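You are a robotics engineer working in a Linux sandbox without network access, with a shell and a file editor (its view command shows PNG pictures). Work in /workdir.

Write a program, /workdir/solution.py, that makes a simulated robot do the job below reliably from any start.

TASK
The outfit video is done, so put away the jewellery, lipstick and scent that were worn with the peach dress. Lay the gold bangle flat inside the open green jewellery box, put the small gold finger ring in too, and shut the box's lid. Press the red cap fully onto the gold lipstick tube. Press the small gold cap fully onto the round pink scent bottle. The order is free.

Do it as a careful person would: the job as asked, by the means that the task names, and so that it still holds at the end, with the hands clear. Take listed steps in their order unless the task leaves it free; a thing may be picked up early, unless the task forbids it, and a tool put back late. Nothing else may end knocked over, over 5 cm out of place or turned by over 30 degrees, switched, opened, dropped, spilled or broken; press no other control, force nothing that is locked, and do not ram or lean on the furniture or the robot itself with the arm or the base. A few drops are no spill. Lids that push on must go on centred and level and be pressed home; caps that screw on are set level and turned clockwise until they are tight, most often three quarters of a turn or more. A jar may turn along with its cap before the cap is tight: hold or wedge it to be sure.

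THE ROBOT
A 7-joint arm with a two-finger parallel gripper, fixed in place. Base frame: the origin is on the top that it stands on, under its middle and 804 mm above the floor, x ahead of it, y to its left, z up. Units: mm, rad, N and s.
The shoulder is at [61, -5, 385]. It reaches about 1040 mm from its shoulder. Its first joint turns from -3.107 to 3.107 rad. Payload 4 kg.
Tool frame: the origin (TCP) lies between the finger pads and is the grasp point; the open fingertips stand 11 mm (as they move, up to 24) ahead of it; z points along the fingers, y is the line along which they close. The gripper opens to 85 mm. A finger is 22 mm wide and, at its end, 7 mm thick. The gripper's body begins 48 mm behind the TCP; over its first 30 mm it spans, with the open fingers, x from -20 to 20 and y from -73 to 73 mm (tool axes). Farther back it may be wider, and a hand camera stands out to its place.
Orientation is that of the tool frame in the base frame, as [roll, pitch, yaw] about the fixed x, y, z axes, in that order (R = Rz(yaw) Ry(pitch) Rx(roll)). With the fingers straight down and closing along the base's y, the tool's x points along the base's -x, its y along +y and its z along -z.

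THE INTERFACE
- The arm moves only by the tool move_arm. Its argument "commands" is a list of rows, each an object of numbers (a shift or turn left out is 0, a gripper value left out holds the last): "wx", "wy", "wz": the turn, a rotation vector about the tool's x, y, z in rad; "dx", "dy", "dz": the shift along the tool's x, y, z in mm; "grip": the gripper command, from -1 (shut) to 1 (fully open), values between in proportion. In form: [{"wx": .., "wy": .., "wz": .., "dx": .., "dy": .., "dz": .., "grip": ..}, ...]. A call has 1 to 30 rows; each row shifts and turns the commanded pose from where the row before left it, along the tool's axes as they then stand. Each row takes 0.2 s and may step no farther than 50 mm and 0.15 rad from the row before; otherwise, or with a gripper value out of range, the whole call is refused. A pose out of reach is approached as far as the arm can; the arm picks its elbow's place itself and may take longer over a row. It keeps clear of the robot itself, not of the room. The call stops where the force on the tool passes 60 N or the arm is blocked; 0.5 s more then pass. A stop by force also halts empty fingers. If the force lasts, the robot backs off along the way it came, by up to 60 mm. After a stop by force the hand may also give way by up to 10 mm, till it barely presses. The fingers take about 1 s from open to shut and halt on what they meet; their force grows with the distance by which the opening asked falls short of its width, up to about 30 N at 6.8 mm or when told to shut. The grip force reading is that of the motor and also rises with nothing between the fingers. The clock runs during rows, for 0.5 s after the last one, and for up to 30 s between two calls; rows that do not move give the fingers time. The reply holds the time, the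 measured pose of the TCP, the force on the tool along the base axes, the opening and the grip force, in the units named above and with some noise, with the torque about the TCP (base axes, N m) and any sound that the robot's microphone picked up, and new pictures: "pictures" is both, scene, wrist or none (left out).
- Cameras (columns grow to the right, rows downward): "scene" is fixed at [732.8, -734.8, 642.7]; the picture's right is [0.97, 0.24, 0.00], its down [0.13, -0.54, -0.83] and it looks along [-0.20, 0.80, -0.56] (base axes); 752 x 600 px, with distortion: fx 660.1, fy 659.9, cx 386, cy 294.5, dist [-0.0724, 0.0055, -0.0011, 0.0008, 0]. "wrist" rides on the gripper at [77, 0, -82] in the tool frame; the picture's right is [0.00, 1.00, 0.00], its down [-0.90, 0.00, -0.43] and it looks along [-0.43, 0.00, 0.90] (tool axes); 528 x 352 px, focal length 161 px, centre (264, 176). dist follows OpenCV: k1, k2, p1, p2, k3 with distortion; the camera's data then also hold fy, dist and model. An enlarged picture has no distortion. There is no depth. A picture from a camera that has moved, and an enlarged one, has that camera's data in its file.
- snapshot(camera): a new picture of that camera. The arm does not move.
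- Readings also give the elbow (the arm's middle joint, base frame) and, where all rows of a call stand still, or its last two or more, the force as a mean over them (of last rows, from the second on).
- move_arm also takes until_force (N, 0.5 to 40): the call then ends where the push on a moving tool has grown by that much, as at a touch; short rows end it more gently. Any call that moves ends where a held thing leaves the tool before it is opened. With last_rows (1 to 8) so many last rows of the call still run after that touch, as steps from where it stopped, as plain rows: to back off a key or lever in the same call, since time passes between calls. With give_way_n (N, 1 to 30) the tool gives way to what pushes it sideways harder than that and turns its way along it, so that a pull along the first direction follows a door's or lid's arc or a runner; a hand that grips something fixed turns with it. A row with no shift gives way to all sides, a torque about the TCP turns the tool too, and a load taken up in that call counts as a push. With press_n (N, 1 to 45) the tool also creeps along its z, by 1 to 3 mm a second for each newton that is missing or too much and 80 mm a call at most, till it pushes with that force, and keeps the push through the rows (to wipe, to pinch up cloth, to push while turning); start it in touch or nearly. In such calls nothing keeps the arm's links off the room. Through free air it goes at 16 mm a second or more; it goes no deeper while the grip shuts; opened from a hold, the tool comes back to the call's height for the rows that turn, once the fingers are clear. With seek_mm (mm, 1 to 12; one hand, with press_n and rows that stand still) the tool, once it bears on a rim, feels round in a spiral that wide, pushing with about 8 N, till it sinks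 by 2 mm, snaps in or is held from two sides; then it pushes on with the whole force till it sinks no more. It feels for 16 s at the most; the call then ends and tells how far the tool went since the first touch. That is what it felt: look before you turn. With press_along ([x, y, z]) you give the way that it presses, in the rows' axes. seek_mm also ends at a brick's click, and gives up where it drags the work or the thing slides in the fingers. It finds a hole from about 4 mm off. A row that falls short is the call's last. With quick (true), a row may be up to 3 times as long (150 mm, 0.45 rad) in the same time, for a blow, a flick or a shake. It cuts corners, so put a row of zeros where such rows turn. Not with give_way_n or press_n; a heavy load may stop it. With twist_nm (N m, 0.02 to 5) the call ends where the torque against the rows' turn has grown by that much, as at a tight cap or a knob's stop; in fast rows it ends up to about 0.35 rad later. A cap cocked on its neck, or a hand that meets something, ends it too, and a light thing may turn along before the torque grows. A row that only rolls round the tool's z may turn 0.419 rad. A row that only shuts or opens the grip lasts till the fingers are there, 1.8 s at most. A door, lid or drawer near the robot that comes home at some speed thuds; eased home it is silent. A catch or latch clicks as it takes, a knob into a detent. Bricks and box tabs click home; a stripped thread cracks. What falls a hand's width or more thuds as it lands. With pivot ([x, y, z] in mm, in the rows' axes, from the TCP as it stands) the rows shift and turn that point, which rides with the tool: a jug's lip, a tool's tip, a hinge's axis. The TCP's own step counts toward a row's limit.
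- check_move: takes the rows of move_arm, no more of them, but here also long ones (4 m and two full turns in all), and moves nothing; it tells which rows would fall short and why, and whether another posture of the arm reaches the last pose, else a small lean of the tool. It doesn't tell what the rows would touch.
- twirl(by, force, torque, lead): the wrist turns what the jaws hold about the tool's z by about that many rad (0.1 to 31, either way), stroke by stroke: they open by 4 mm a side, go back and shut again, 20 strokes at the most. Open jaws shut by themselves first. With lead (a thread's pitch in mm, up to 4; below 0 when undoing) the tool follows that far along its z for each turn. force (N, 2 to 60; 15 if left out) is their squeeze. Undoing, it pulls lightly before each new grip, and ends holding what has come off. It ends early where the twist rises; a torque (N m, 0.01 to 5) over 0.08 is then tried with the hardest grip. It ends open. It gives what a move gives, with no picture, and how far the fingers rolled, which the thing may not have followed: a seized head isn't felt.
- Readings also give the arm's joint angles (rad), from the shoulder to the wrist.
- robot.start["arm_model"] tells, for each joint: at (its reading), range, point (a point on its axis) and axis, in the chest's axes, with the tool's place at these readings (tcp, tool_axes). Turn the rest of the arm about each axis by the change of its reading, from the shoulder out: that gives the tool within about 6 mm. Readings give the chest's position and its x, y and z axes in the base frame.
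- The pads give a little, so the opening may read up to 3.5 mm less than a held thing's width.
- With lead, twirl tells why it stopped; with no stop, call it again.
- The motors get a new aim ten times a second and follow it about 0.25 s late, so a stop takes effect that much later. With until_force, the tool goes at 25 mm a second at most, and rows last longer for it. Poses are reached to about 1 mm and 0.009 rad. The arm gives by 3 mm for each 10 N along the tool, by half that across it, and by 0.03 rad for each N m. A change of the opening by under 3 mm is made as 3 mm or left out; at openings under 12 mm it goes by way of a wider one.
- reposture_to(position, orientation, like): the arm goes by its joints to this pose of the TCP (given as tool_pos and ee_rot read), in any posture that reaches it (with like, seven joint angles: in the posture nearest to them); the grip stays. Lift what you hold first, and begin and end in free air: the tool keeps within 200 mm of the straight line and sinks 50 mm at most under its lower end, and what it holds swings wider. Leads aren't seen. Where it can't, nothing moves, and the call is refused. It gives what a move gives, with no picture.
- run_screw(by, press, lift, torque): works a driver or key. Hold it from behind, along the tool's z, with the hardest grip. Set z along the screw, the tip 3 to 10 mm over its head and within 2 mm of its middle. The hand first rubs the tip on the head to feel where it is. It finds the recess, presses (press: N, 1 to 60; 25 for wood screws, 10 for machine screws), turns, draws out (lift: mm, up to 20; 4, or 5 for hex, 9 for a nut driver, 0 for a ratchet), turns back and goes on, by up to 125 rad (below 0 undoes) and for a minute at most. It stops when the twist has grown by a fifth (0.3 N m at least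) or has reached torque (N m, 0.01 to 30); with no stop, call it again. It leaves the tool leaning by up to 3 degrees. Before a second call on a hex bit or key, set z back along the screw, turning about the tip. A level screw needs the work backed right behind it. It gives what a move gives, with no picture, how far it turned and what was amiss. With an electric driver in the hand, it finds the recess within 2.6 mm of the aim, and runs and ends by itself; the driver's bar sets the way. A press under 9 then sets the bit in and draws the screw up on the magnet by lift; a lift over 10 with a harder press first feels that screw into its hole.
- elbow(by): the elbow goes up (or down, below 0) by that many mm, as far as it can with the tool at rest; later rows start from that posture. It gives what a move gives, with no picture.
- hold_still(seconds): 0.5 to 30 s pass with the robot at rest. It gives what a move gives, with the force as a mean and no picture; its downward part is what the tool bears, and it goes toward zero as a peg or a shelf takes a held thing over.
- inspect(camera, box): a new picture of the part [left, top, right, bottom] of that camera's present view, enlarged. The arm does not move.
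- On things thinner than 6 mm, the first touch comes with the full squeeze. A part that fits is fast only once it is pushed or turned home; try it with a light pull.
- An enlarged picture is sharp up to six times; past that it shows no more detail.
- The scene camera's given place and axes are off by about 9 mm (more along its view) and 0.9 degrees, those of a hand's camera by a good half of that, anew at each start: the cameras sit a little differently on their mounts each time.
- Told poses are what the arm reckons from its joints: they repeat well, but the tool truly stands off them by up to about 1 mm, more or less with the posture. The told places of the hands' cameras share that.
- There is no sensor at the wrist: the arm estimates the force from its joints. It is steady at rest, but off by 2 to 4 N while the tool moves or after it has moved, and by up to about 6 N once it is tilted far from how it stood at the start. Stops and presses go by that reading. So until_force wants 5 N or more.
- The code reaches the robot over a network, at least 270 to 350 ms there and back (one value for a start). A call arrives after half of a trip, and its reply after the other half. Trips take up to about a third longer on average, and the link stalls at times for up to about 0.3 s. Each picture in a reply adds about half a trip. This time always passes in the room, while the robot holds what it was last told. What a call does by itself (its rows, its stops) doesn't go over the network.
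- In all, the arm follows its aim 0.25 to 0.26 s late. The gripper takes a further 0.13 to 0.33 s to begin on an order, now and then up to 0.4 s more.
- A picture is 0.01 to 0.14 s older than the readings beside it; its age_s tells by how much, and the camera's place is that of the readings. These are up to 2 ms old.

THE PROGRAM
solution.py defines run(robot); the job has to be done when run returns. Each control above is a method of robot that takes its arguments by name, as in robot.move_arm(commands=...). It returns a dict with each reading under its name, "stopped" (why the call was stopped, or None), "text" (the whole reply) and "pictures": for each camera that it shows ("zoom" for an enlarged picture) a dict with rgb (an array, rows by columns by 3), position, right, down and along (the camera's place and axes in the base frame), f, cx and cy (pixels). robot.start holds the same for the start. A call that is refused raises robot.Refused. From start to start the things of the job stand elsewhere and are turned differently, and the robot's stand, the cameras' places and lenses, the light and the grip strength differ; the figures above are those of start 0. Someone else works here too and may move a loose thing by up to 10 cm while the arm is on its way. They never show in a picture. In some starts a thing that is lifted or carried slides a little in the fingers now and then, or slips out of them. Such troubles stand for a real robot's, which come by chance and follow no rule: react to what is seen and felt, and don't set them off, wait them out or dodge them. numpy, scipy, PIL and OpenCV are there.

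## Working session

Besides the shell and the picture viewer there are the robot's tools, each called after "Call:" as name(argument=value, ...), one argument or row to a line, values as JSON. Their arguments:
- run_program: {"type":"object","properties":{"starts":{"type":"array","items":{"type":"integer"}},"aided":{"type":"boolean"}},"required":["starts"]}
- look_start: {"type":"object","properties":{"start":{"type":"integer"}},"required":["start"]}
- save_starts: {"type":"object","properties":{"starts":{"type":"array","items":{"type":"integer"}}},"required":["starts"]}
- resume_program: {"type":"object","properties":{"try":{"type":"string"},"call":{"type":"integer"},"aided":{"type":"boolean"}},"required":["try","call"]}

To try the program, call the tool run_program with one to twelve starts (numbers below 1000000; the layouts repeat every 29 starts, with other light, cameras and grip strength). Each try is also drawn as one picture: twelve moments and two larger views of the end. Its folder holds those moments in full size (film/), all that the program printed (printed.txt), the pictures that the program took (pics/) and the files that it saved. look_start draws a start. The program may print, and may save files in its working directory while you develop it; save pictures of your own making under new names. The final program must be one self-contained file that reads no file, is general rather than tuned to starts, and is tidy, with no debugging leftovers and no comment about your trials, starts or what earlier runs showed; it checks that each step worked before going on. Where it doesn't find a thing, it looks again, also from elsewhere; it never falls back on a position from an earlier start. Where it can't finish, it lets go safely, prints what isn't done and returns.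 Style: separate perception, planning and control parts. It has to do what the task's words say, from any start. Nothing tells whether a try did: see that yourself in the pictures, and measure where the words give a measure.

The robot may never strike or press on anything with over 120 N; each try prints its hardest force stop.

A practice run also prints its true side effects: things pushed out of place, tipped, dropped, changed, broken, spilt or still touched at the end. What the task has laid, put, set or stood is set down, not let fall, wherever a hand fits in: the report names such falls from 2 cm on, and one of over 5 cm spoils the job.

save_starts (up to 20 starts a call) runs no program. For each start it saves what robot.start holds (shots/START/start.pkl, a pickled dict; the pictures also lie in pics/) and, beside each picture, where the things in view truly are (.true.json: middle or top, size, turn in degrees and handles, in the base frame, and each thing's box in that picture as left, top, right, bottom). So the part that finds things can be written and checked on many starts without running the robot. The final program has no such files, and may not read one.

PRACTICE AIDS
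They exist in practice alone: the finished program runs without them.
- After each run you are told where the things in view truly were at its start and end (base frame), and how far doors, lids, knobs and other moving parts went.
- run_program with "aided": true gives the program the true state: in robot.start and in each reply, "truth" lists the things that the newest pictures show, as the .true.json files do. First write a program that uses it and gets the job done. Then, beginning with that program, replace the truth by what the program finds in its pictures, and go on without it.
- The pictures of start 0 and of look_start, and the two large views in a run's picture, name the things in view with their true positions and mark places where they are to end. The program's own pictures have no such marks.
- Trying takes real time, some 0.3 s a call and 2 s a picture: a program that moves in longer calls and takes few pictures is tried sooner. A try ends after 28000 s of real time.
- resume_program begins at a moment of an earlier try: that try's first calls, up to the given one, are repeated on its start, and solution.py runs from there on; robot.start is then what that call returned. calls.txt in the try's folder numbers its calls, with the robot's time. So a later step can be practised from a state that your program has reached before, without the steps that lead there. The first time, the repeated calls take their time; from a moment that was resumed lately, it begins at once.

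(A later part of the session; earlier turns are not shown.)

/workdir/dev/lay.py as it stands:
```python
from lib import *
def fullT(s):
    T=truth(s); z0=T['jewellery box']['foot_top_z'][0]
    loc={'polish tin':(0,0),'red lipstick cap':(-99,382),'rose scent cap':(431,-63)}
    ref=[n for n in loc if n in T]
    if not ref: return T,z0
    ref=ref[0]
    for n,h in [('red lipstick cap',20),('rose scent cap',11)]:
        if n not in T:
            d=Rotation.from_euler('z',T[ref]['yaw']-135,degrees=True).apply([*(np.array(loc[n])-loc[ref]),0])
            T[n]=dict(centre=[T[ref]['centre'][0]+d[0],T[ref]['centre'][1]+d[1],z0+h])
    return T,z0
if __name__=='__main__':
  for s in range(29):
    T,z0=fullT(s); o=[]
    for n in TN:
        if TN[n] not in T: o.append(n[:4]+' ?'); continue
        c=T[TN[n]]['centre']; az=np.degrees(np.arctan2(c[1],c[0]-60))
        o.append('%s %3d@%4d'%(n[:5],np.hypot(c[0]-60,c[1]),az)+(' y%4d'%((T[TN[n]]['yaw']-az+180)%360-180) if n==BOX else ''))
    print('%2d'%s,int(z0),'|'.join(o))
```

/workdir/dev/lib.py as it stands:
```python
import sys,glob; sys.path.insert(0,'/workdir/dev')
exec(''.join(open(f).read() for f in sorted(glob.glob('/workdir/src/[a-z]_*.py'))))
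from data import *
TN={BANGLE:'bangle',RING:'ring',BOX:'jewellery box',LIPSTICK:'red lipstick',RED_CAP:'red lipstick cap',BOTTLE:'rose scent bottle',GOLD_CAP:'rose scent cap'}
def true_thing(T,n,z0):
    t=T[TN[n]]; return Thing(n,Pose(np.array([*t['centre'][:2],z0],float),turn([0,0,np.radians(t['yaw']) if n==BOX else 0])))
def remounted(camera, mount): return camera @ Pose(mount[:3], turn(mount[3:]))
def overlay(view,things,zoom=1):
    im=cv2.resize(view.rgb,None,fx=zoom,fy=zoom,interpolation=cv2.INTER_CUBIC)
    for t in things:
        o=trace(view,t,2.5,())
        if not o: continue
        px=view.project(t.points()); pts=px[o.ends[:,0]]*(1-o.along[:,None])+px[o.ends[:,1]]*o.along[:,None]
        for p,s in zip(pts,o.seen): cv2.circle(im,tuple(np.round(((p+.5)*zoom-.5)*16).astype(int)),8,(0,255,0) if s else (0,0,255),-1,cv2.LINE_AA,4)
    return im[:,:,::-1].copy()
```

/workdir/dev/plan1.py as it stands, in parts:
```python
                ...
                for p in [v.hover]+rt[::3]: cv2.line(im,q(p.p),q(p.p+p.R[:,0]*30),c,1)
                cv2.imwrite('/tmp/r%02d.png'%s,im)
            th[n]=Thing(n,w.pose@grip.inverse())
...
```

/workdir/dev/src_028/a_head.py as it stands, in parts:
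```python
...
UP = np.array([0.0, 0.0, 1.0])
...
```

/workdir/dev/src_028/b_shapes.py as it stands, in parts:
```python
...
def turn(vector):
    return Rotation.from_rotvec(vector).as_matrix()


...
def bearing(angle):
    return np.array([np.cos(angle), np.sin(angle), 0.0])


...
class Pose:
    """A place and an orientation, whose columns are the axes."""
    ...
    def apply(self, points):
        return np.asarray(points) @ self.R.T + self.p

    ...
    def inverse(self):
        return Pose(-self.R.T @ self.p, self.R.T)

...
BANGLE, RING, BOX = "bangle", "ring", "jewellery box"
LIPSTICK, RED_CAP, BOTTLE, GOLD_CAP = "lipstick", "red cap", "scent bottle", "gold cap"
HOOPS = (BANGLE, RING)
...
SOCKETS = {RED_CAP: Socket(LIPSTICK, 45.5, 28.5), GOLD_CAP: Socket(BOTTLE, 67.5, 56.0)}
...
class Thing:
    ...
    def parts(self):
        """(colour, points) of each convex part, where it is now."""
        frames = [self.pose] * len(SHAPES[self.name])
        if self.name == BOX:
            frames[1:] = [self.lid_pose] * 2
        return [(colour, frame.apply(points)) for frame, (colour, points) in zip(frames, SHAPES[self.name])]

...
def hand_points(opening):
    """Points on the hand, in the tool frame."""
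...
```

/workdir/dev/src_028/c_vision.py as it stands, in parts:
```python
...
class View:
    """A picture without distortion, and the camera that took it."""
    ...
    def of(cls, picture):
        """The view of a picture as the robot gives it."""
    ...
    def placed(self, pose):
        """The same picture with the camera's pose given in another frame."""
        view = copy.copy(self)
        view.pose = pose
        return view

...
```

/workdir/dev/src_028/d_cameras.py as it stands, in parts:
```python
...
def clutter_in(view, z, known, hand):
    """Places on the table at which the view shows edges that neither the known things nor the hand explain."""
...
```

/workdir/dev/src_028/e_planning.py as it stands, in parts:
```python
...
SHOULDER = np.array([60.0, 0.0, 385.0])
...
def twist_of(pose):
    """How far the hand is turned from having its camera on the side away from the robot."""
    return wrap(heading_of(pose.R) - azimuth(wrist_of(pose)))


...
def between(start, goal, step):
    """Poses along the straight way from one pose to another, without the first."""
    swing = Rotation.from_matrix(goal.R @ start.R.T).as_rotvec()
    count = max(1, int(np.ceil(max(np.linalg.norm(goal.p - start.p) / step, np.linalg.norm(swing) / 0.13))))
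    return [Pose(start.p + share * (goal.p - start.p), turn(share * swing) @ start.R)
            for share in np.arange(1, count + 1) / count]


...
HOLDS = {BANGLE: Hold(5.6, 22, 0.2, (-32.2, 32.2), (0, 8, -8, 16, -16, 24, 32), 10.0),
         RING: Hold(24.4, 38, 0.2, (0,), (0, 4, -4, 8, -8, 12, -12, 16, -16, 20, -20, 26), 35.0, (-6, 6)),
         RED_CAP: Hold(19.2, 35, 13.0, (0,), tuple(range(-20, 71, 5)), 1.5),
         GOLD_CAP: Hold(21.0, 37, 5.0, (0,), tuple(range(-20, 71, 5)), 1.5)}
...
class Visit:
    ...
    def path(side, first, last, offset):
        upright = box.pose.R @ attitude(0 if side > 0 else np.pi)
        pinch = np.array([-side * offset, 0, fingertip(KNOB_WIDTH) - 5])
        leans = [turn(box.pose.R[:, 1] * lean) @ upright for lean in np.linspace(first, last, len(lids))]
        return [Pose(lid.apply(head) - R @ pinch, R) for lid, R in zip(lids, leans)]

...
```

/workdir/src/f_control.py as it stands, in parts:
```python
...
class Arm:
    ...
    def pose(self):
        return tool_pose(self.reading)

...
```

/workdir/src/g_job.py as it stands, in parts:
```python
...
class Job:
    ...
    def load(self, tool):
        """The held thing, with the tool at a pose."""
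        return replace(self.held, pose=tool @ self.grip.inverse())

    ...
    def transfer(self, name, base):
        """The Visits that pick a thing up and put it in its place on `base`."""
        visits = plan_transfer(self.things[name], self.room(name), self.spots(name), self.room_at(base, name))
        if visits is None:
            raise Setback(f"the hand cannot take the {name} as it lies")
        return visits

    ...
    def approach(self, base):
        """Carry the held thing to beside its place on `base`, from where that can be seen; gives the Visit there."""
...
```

```bash
cd /workdir/dev && cat > route1.py <<'EOF'
from lay import *
import time,types
seat=Pose(np.array([77,0,-81.5]),np.array([[0,1,0],[-.9027,0,-.4301],[-.4301,0,.9027]]).T)
eye=View(np.zeros((352,528,3),np.uint8),seat,161,(264,176))
tot={}
for s in eval(sys.argv[1]):
    T,z0=fullT(s); th={n:true_thing(T,n,z0) for n in TN if TN[n] in T}; t0=time.time(); o=[]
    if len(th)<7: print(s,'missing',set(TN)-set(th)); continue
    rc=th[RED_CAP].pose.p[:2]; edge=rc.sum()+212; tin=rc+[99,-382]
    circ=lambda c,r:np.array([c+r*bearing(a)[:2] for a in np.linspace(0,6.28,60)])
    u,w_=bearing(np.radians(135))[:2],bearing(np.radians(45))[:2]
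    cl=np.vstack([circ(tin,38),circ(tin+[-56,71],18),circ(tin+[-70,71],18),*[tin+[-109,-24]+np.outer(np.linspace(-65,65,40),u)+k*w_ for k in (-22,22)],rc+150*w_+np.outer(np.linspace(-1000,400,500),u)])
    cl=cl[np.min([np.linalg.norm(cl-t.pose.p[:2],axis=1) for t in th.values()],axis=0)<230]
    job=object.__new__(Job); job.table=z0; job.things=dict(th); job.clutter={'a':cl}; job.failures=[]; job.fallen={}; job.vacated=[]; job.held=None
    job.cameras=types.SimpleNamespace(seat=seat,prospect=lambda t:eye.placed(t@seat))
    q=lambda p:tuple(np.round([450-p[1]*.7,720-p[0]*.7]).astype(int).tolist())
    im=np.full((760,800,3),255,np.uint8); cv2.putText(im,str(s),(10,40),0,1.2,(0,0,0),2)
    for t in th.values():
        for _,pp in t.parts(): cv2.polylines(im,[cv2.convexHull(np.array([q(p) for p in pp]))],True,(0,0,0))
    for p in cl: cv2.circle(im,q(p),1,(120,120,120))
    cv2.circle(im,q(SHOULDER),int(200*.7),(200,200,200))
    for n in (BANGLE,RING,RED_CAP,GOLD_CAP):
        try:
            base=SOCKETS[n].base if n in SOCKETS else BOX
            if n==RED_CAP: job.things[BOX]=replace(job.things[BOX],lid=0)
            job.held=None; v=job.transfer(n,base)[0]; t=job.things.pop(n); job.vacated.append(t)
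            job.held=replace(t,pose=(v.pose@seat).inverse()@t.pose); rt=[v.hover]
            job.arm=types.SimpleNamespace(pose=v.hover,twist=twist_of(v.hover),opening=HOLDS[n].width,go=lambda ps,step=45:rt.extend(ps))
            w=job.approach(base); rt.append(w.hover)
            dense=[p for a,b in zip(rt,rt[1:]) for p in between(a,b,10)]
            ps=np.array([job.load(p).pose.p for p in dense]); ds=np.linalg.norm(np.diff(ps,axis=0),axis=1)
            d=(edge-ps[1:,:2].sum(1))/1.414; h=ps[1:,2]-z0
            risk=np.sum(ds*0.3*np.exp(-np.maximum(d,0)/(0.4*h+(10 if n in HOOPS else 40))))/3
            tot[n]=tot.get(n,0)+risk
            o.append('len %3d top %3d edge %3d risk %4.1f'%(ds.sum(),h.max(),d.min(),risk))
            c={BANGLE:(255,0,0),RING:(0,0,255)}.get(n,(0,160,0)); cv2.polylines(im,[np.array([q(p) for p in ps])],False,c,2)
            for p in rt[::3]: cv2.line(im,q(p.p),q(p.p+p.R[:,0]*30),c,1)
            job.things[n]=job.load(w.pose)
        except Setback as e: o.append(n+' FAIL '+str(e))
    cv2.imwrite('/tmp/r%02d.png'%s,im)
    print('%2d'%s,' | '.join(o),'%.0fs'%(time.time()-t0),flush=True)
print(tot)
EOF
export OMP_NUM_THREADS=1; (python route1.py "range(0,15)" > /tmp/a.txt 2>&1 & python route1.py "range(15,29)" > /tmp/b.txt 2>&1; wait); cat /tmp/a.txt /tmp/b.txt
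```

```text
 0 len 472 top  86 edge  80 risk  3.2 | len 249 top  86 edge  82 risk  2.3 | len 119 top  86 edge  89 risk  2.2 | len 173 top  89 edge  67 risk  4.8 2s
 1 len 366 top  86 edge -278 risk 36.6 | len 310 top  86 edge -132 risk 31.1 | len 353 top  86 edge  50 risk 12.9 | len 172 top  89 edge -492 risk 17.2 1s
 2 len 342 top  85 edge -199 risk 34.3 | len 390 top  86 edge -155 risk 39.0 | len  96 top  86 edge 149 risk  1.1 | len 201 top  89 edge -380 risk 20.2 3s
 3 len 464 top  85 edge  74 risk  3.0 | len 243 top  86 edge  57 risk  2.8 | len  99 top  86 edge 106 risk  1.5 | len 214 top  89 edge  54 risk  8.4 2s
 4 len 461 top  85 edge  53 risk  6.2 | len 194 top  86 edge  84 risk  1.0 | len  92 top  86 edge 149 risk  0.9 | len 153 top  89 edge  89 risk  3.1 3s
 5 len 363 top  85 edge  66 risk  1.8 | len 247 top  86 edge  66 risk  1.7 | len 150 top  86 edge  50 risk  3.7 | len 161 top  89 edge  89 risk  3.9 2s
 6 len 424 top  86 edge  47 risk  5.3 | len 313 top  86 edge  55 risk  3.2 | len 265 top  86 edge 149 risk  1.7 | len 209 top  89 edge  89 risk  3.2 2s
 7 len 354 top  86 edge -289 risk 35.5 | len 404 top  86 edge -289 risk 40.4 | len 348 top  86 edge -123 risk 24.5 | len 225 top  89 edge -414 risk 22.6 3s
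 8 len 468 top  85 edge 288 risk  0.0 | len 586 top  86 edge 259 risk  0.0 | len 218 top  86 edge  88 risk  3.8 | len 206 top  89 edge 555 risk  0.0 5s
 9 len 482 top  86 edge 103 risk  1.2 | len 239 top  86 edge 103 risk  0.5 | len 294 top  86 edge 149 risk  1.8 | len 183 top  89 edge  89 risk  3.0 2s
10 len 405 top  86 edge  80 risk  2.4 | len 223 top  86 edge 174 risk  0.1 | len 176 top  86 edge 149 risk  1.1 | len 153 top  89 edge  89 risk  3.0 2s
11 missing {'red cap', 'gold cap'}
12 len 501 top  85 edge -351 risk 50.2 | len 579 top  86 edge -277 risk 57.9 | len 258 top  86 edge  96 risk  5.2 | len 209 top  89 edge -522 risk 21.0 16s
13 len 297 top  85 edge  90 risk  0.5 | len 411 top  86 edge  55 risk  3.0 | len 179 top  86 edge 120 risk  2.9 | len 188 top  89 edge  89 risk  3.6 3s
14 len 374 top  86 edge  54 risk  4.9 | len 525 top 150 edge  61 risk  6.7 | len 193 top  86 edge 128 risk  3.0 | len 201 top  89 edge  89 risk  3.9 19s
{'bangle': np.float64(185.12937017911335), 'ring': np.float64(189.73495011883804), 'red cap': np.float64(66.37445238400412), 'gold cap': np.float64(117.74714002828361)}
15 len 535 top  85 edge 312 risk  0.0 | len 799 top 151 edge 291 risk  0.2 | len 239 top  86 edge 149 risk  1.5 | len 242 top  89 edge 495 risk  0.0 35s
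16 len 559 top  85 edge  33 risk 10.4 | len 422 top  86 edge  44 risk  7.4 | len 174 top  86 edge 149 risk  1.6 | len 192 top  89 edge  89 risk  3.0 3s
17 len 515 top  85 edge -61 risk 39.3 | len 716 top 151 edge  73 risk  1.6 | len 112 top  86 edge 149 risk  1.0 | len 203 top  89 edge  89 risk  3.1 24s
18 len 616 top  86 edge  48 risk 10.4 | len 435 top  86 edge  53 risk  3.6 | len 205 top  86 edge 149 risk  1.6 | len 224 top  89 edge  89 risk  3.2 5s
19 len 764 top  86 edge -36 risk 37.8 | len 956 top 196 edge  87 risk  9.4 | len 362 top 116 edge  48 risk 10.8 | len 319 top  89 edge  75 risk 10.4 39s
20 len 406 top  85 edge 113 risk  1.3 | len 537 top  86 edge 158 risk  0.7 | len 128 top  86 edge 148 risk  1.4 | len 160 top  89 edge  89 risk  2.9 3s
21 len 503 top  86 edge 109 risk  2.1 | len 342 top  86 edge 132 risk  0.7 | len 373 top 116 edge 149 risk  3.9 | len 236 top  89 edge  89 risk  3.7 4s
22 len 787 top 116 edge  91 risk  2.6 | len 240 top  86 edge 115 risk  0.1 | len 178 top  86 edge 149 risk  1.6 | len 237 top  89 edge  89 risk  4.1 24s
23 len 485 top  85 edge  80 risk  1.8 | len 264 top  86 edge  82 risk  2.3 | len 145 top  86 edge  70 risk  3.1 | len 287 top  89 edge  89 risk  4.5 4s
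24 len 417 top  86 edge  76 risk  2.6 | len 319 top  86 edge  80 risk  1.4 | len 191 top  86 edge  39 risk  5.6 | len 131 top  89 edge  89 risk  3.1 3s
25 len 280 top  85 edge 124 risk  0.4 | len 279 top  86 edge  99 risk  0.8 | len 293 top  86 edge  94 risk  6.5 | len 286 top  89 edge  89 risk  4.6 2s
26 len 321 top  85 edge  85 risk  1.2 | len 210 top  86 edge  97 risk  0.9 | len 179 top  86 edge  63 risk  4.1 | len 147 top  89 edge  84 risk  4.5 2s
27 len 416 top  85 edge  73 risk  4.9 | len 247 top  86 edge  89 risk  1.1 | len 140 top  86 edge 101 risk  2.2 | len 163 top  89 edge  89 risk  2.9 3s
28 missing {'gold cap', 'red cap'}
{'bangle': np.float64(114.96066003595068), 'ring': np.float64(30.05515064316172), 'red cap': np.float64(45.08594940098926), 'gold cap': np.float64(50.053043432357455)}
```

```bash
cd /workdir/dev && python - <<'EOF'
s=open('route1.py').read()
s=s.replace("rc=th[RED_CAP].pose.p[:2]; edge=rc.sum()+212; tin=rc+[99,-382]","yaw=np.radians([T[k]['yaw'] for k in ('polish tin','red lipstick cap','rose scent cap') if 'yaw' in T.get(k,{})][0]); Q=turn(UP*(yaw-np.radians(135)))[:2,:2]; rc=th[RED_CAP].pose.p[:2]; tin=rc+Q@[99,-382]")
s=s.replace("bearing(np.radians(135))[:2],bearing(np.radians(45))[:2]","bearing(yaw)[:2],bearing(yaw-np.pi/2)[:2]")
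s=s.replace("tin+[-56,71]","tin+Q@[-56,71]").replace("tin+[-70,71]","tin+Q@[-70,71]").replace("tin+[-109,-24]","tin+Q@[-109,-24]")
s=s.replace("d=(edge-ps[1:,:2].sum(1))/1.414","d=150-(ps[1:,:2]-rc)@w_")
open('route1.py','w').write(s)
s=open('lay.py').read()
s=s.replace("if not ref: return T,z0","""if not ref:
        T['polish tin']=dict(centre=[410,-170,0],yaw=135); ref=['polish tin']""")
open('lay.py','w').write(s)
EOF
export OMP_NUM_THREADS=1; (python route1.py "range(0,17)" > /tmp/a.txt 2>&1 & python route1.py "range(17,29)" > /tmp/b.txt 2>&1; wait); cat /tmp/a.txt /tmp/b.txt | grep -E "^( 1| 2| 7| 8|11|12|15|28|\{)"; python - <<'EOF'
import cv2,numpy as np
ims=[cv2.resize(cv2.imread('/tmp/r%02d.png'%s),None,fx=.6,fy=.6,interpolation=cv2.INTER_AREA) for s in (14,15,17,19,28,12,8,16,18)]
cv2.imwrite('/tmp/m.png',np.vstack([np.hstack(ims[i:i+3]) for i in (0,3,6)]))
EOF
```

```text
 1 len 332 top  86 edge  59 risk  2.6 | len 341 top  86 edge 121 risk  0.3 | len 353 top  86 edge 149 risk  2.9 | len 172 top  89 edge  51 risk  6.9 1s
 2 len 319 top  85 edge  81 risk  2.7 | len 394 top  86 edge  47 risk  3.9 | len  96 top  86 edge 149 risk  0.9 | len 201 top  89 edge  51 risk  6.7 2s
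 7 len 363 top  86 edge  55 risk  3.1 | len 406 top  86 edge 131 risk  1.3 | len 347 top  86 edge  36 risk 13.9 | len 225 top  89 edge  89 risk  4.3 2s
 8 len 468 top  85 edge 121 risk  0.1 | len 586 top  86 edge 121 risk  0.1 | len 218 top  86 edge 150 risk  1.3 | len 206 top  89 edge  90 risk  3.1 6s
11 len 457 top  86 edge  24 risk 12.9 | len 549 top  86 edge 104 risk  3.1 | len 193 top  86 edge  14 risk  7.5 | len 174 top  89 edge  62 risk  5.0 3s
12 len 787 top  85 edge  72 risk  1.9 | len 637 top  86 edge -35 risk 28.1 | len 258 top  86 edge 149 risk  2.0 | len 209 top  89 edge  49 risk  8.5 36s
15 len 497 top  85 edge  81 risk  2.6 | len 742 top 151 edge  63 risk  7.9 | len 239 top  86 edge 150 risk  2.7 | len 242 top  89 edge  89 risk  5.2 38s
{'bangle': np.float64(64.92722181239573), 'ring': np.float64(73.27093239698412), 'red cap': np.float64(51.63774935967819), 'gold cap': np.float64(79.53761622472564)}
28 len 817 top 116 edge  20 risk 18.7 | len 523 top  86 edge  89 risk  1.2 | len 122 top  86 edge  82 risk  2.2 | len 185 top  89 edge  89 risk  3.0 9s
{'bangle': np.float64(123.14964285318433), 'ring': np.float64(23.662054101053567), 'red cap': np.float64(44.05400906768536), 'gold cap': np.float64(49.95912001618526)}
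```

View /tmp/m.png

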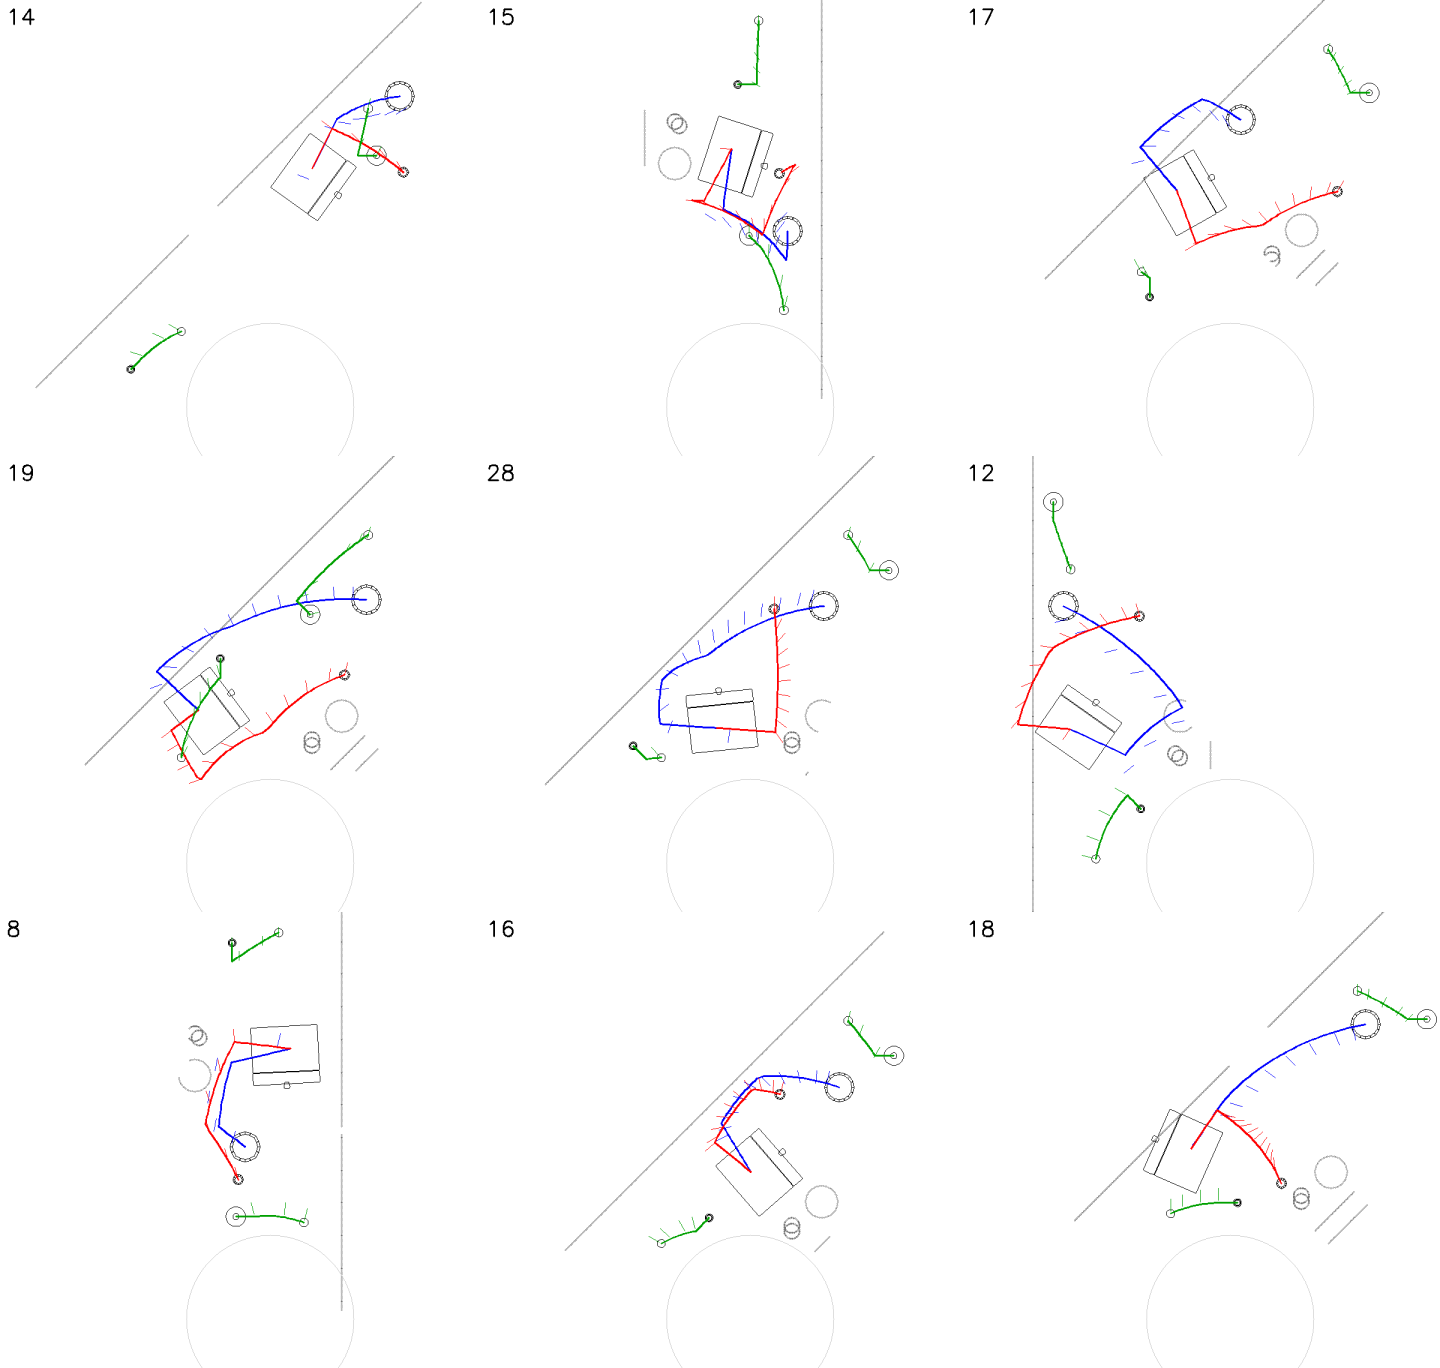

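```bash
cd /workdir/dev && cat > clut1.py <<'EOF'
from lay import *
import re,json,pickle,os
seat=Pose(np.array([77,0,-81.5]),np.array([[0,1,0],[-.9027,0,-.4301],[-.4301,0,.9027]]).T)
out={}
for d in sorted(glob.glob('/workdir/runs/02[23489]_start*')+glob.glob('/workdir/runs/025_start*'))[::-1]:
    s=int(d.split('start')[1]); k=s%29
    if k in out or s in(110,139): continue
    L=open(d+'/log.txt').read().split('> calibrate')[0]
    if 'detect' not in L: continue
    T,z0=fullT(k); th=[true_thing(T,n,z0) for n in TN if TN[n] in T]
    files=sorted(glob.glob(d+'/pics/*_zoom.json'),key=lambda f:int(os.path.basename(f)[:-10]))
    pts=[]; used=0
    n=len(re.findall(r'#\d+ (fit|detect)',L))
    for f in files[4:4+n+4]:
        j=json.load(open(f)); j['rgb']=cv2.imread(f[:-4]+'png')[:,:,::-1].copy(); v=View.of(j)
        if v.pose.p[2]>560 or v.f>520 or used>=7: continue
        used+=1; pts.append(clutter_in(v,0,th,(v.pose@seat.inverse()).apply(hand_points(30))))
    out[k]=np.vstack(pts); print(k,s,used,len(out[k]),end=' | ')
pickle.dump(out,open('clutter.pkl','wb')); print(sorted(set(range(29))-set(out)))
EOF
export OMP_NUM_THREADS=1; python clut1.py; python - <<'EOF'
s=open('route1.py').read()
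s=s.replace("    job=object.__new__","    cl=CL.get(s,cl)\n    job=object.__new__").replace("tot={}","tot={}; import pickle; CL=pickle.load(open('clutter.pkl','rb'))")
s=s.replace("    cv2.circle(im,q(SHOULDER)","    cv2.line(im,q(rc+150*w_-1500*u),q(rc+150*w_+1500*u),(0,160,255),1)\n    cv2.circle(im,q(SHOULDER)")
open('route1.py','w').write(s)
open('rr.sh','w').write('''export OMP_NUM_THREADS=1; (python route1.py "range(0,17)" > /tmp/a.txt 2>&1 & python route1.py "range(17,29)" > /tmp/b.txt 2>&1; wait); cat /tmp/a.txt /tmp/b.txt
python - "$@" <<'E'
import cv2,numpy as np,sys
ims=[cv2.resize(cv2.imread('/tmp/r%02d.png'%int(s)),None,fx=.6,fy=.6,interpolation=cv2.INTER_AREA) for s in sys.argv[1:]]
cv2.imwrite('/tmp/m.png',np.vstack([np.hstack(ims[i:i+3]) for i in range(0,len(ims),3)]))
E
''')
EOF
bash rr.sh 14 15 17 19 28 12 8 16 11 | grep "{"; cat /tmp/a.txt /tmp/b.txt > /tmp/before.txt
```

```text
0 145 7 11439 | 28 144 7 11300 | 27 143 7 11014 | 26 142 7 11223 | 25 141 7 11764 | 24 140 7 11594 | 22 138 7 11455 | 21 137 7 11203 | 20 136 7 11299 | 19 135 7 11204 | 18 134 7 10992 | 17 133 7 11677 | 16 132 7 11331 | 15 131 7 11031 | 14 130 7 11449 | 13 129 7 11238 | 12 128 7 11992 | 11 127 7 11348 | 10 126 7 11886 | 9 125 7 11252 | 8 124 7 11421 | 7 123 7 11165 | 6 122 7 11466 | 5 121 7 12103 | 4 120 7 11460 | 3 119 7 11129 | 2 118 7 11488 | 1 117 7 11160 | 23 52 7 11453 | []
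{'bangle': np.float64(52.55333339582105), 'ring': np.float64(52.31803063911863), 'red cap': np.float64(52.2282175385572), 'gold cap': np.float64(80.26716954099102)}
{'bangle': np.float64(91.27677434123115), 'ring': np.float64(26.376410591229362), 'red cap': np.float64(61.75728023380185), 'gold cap': np.float64(47.824869367050496)}
```

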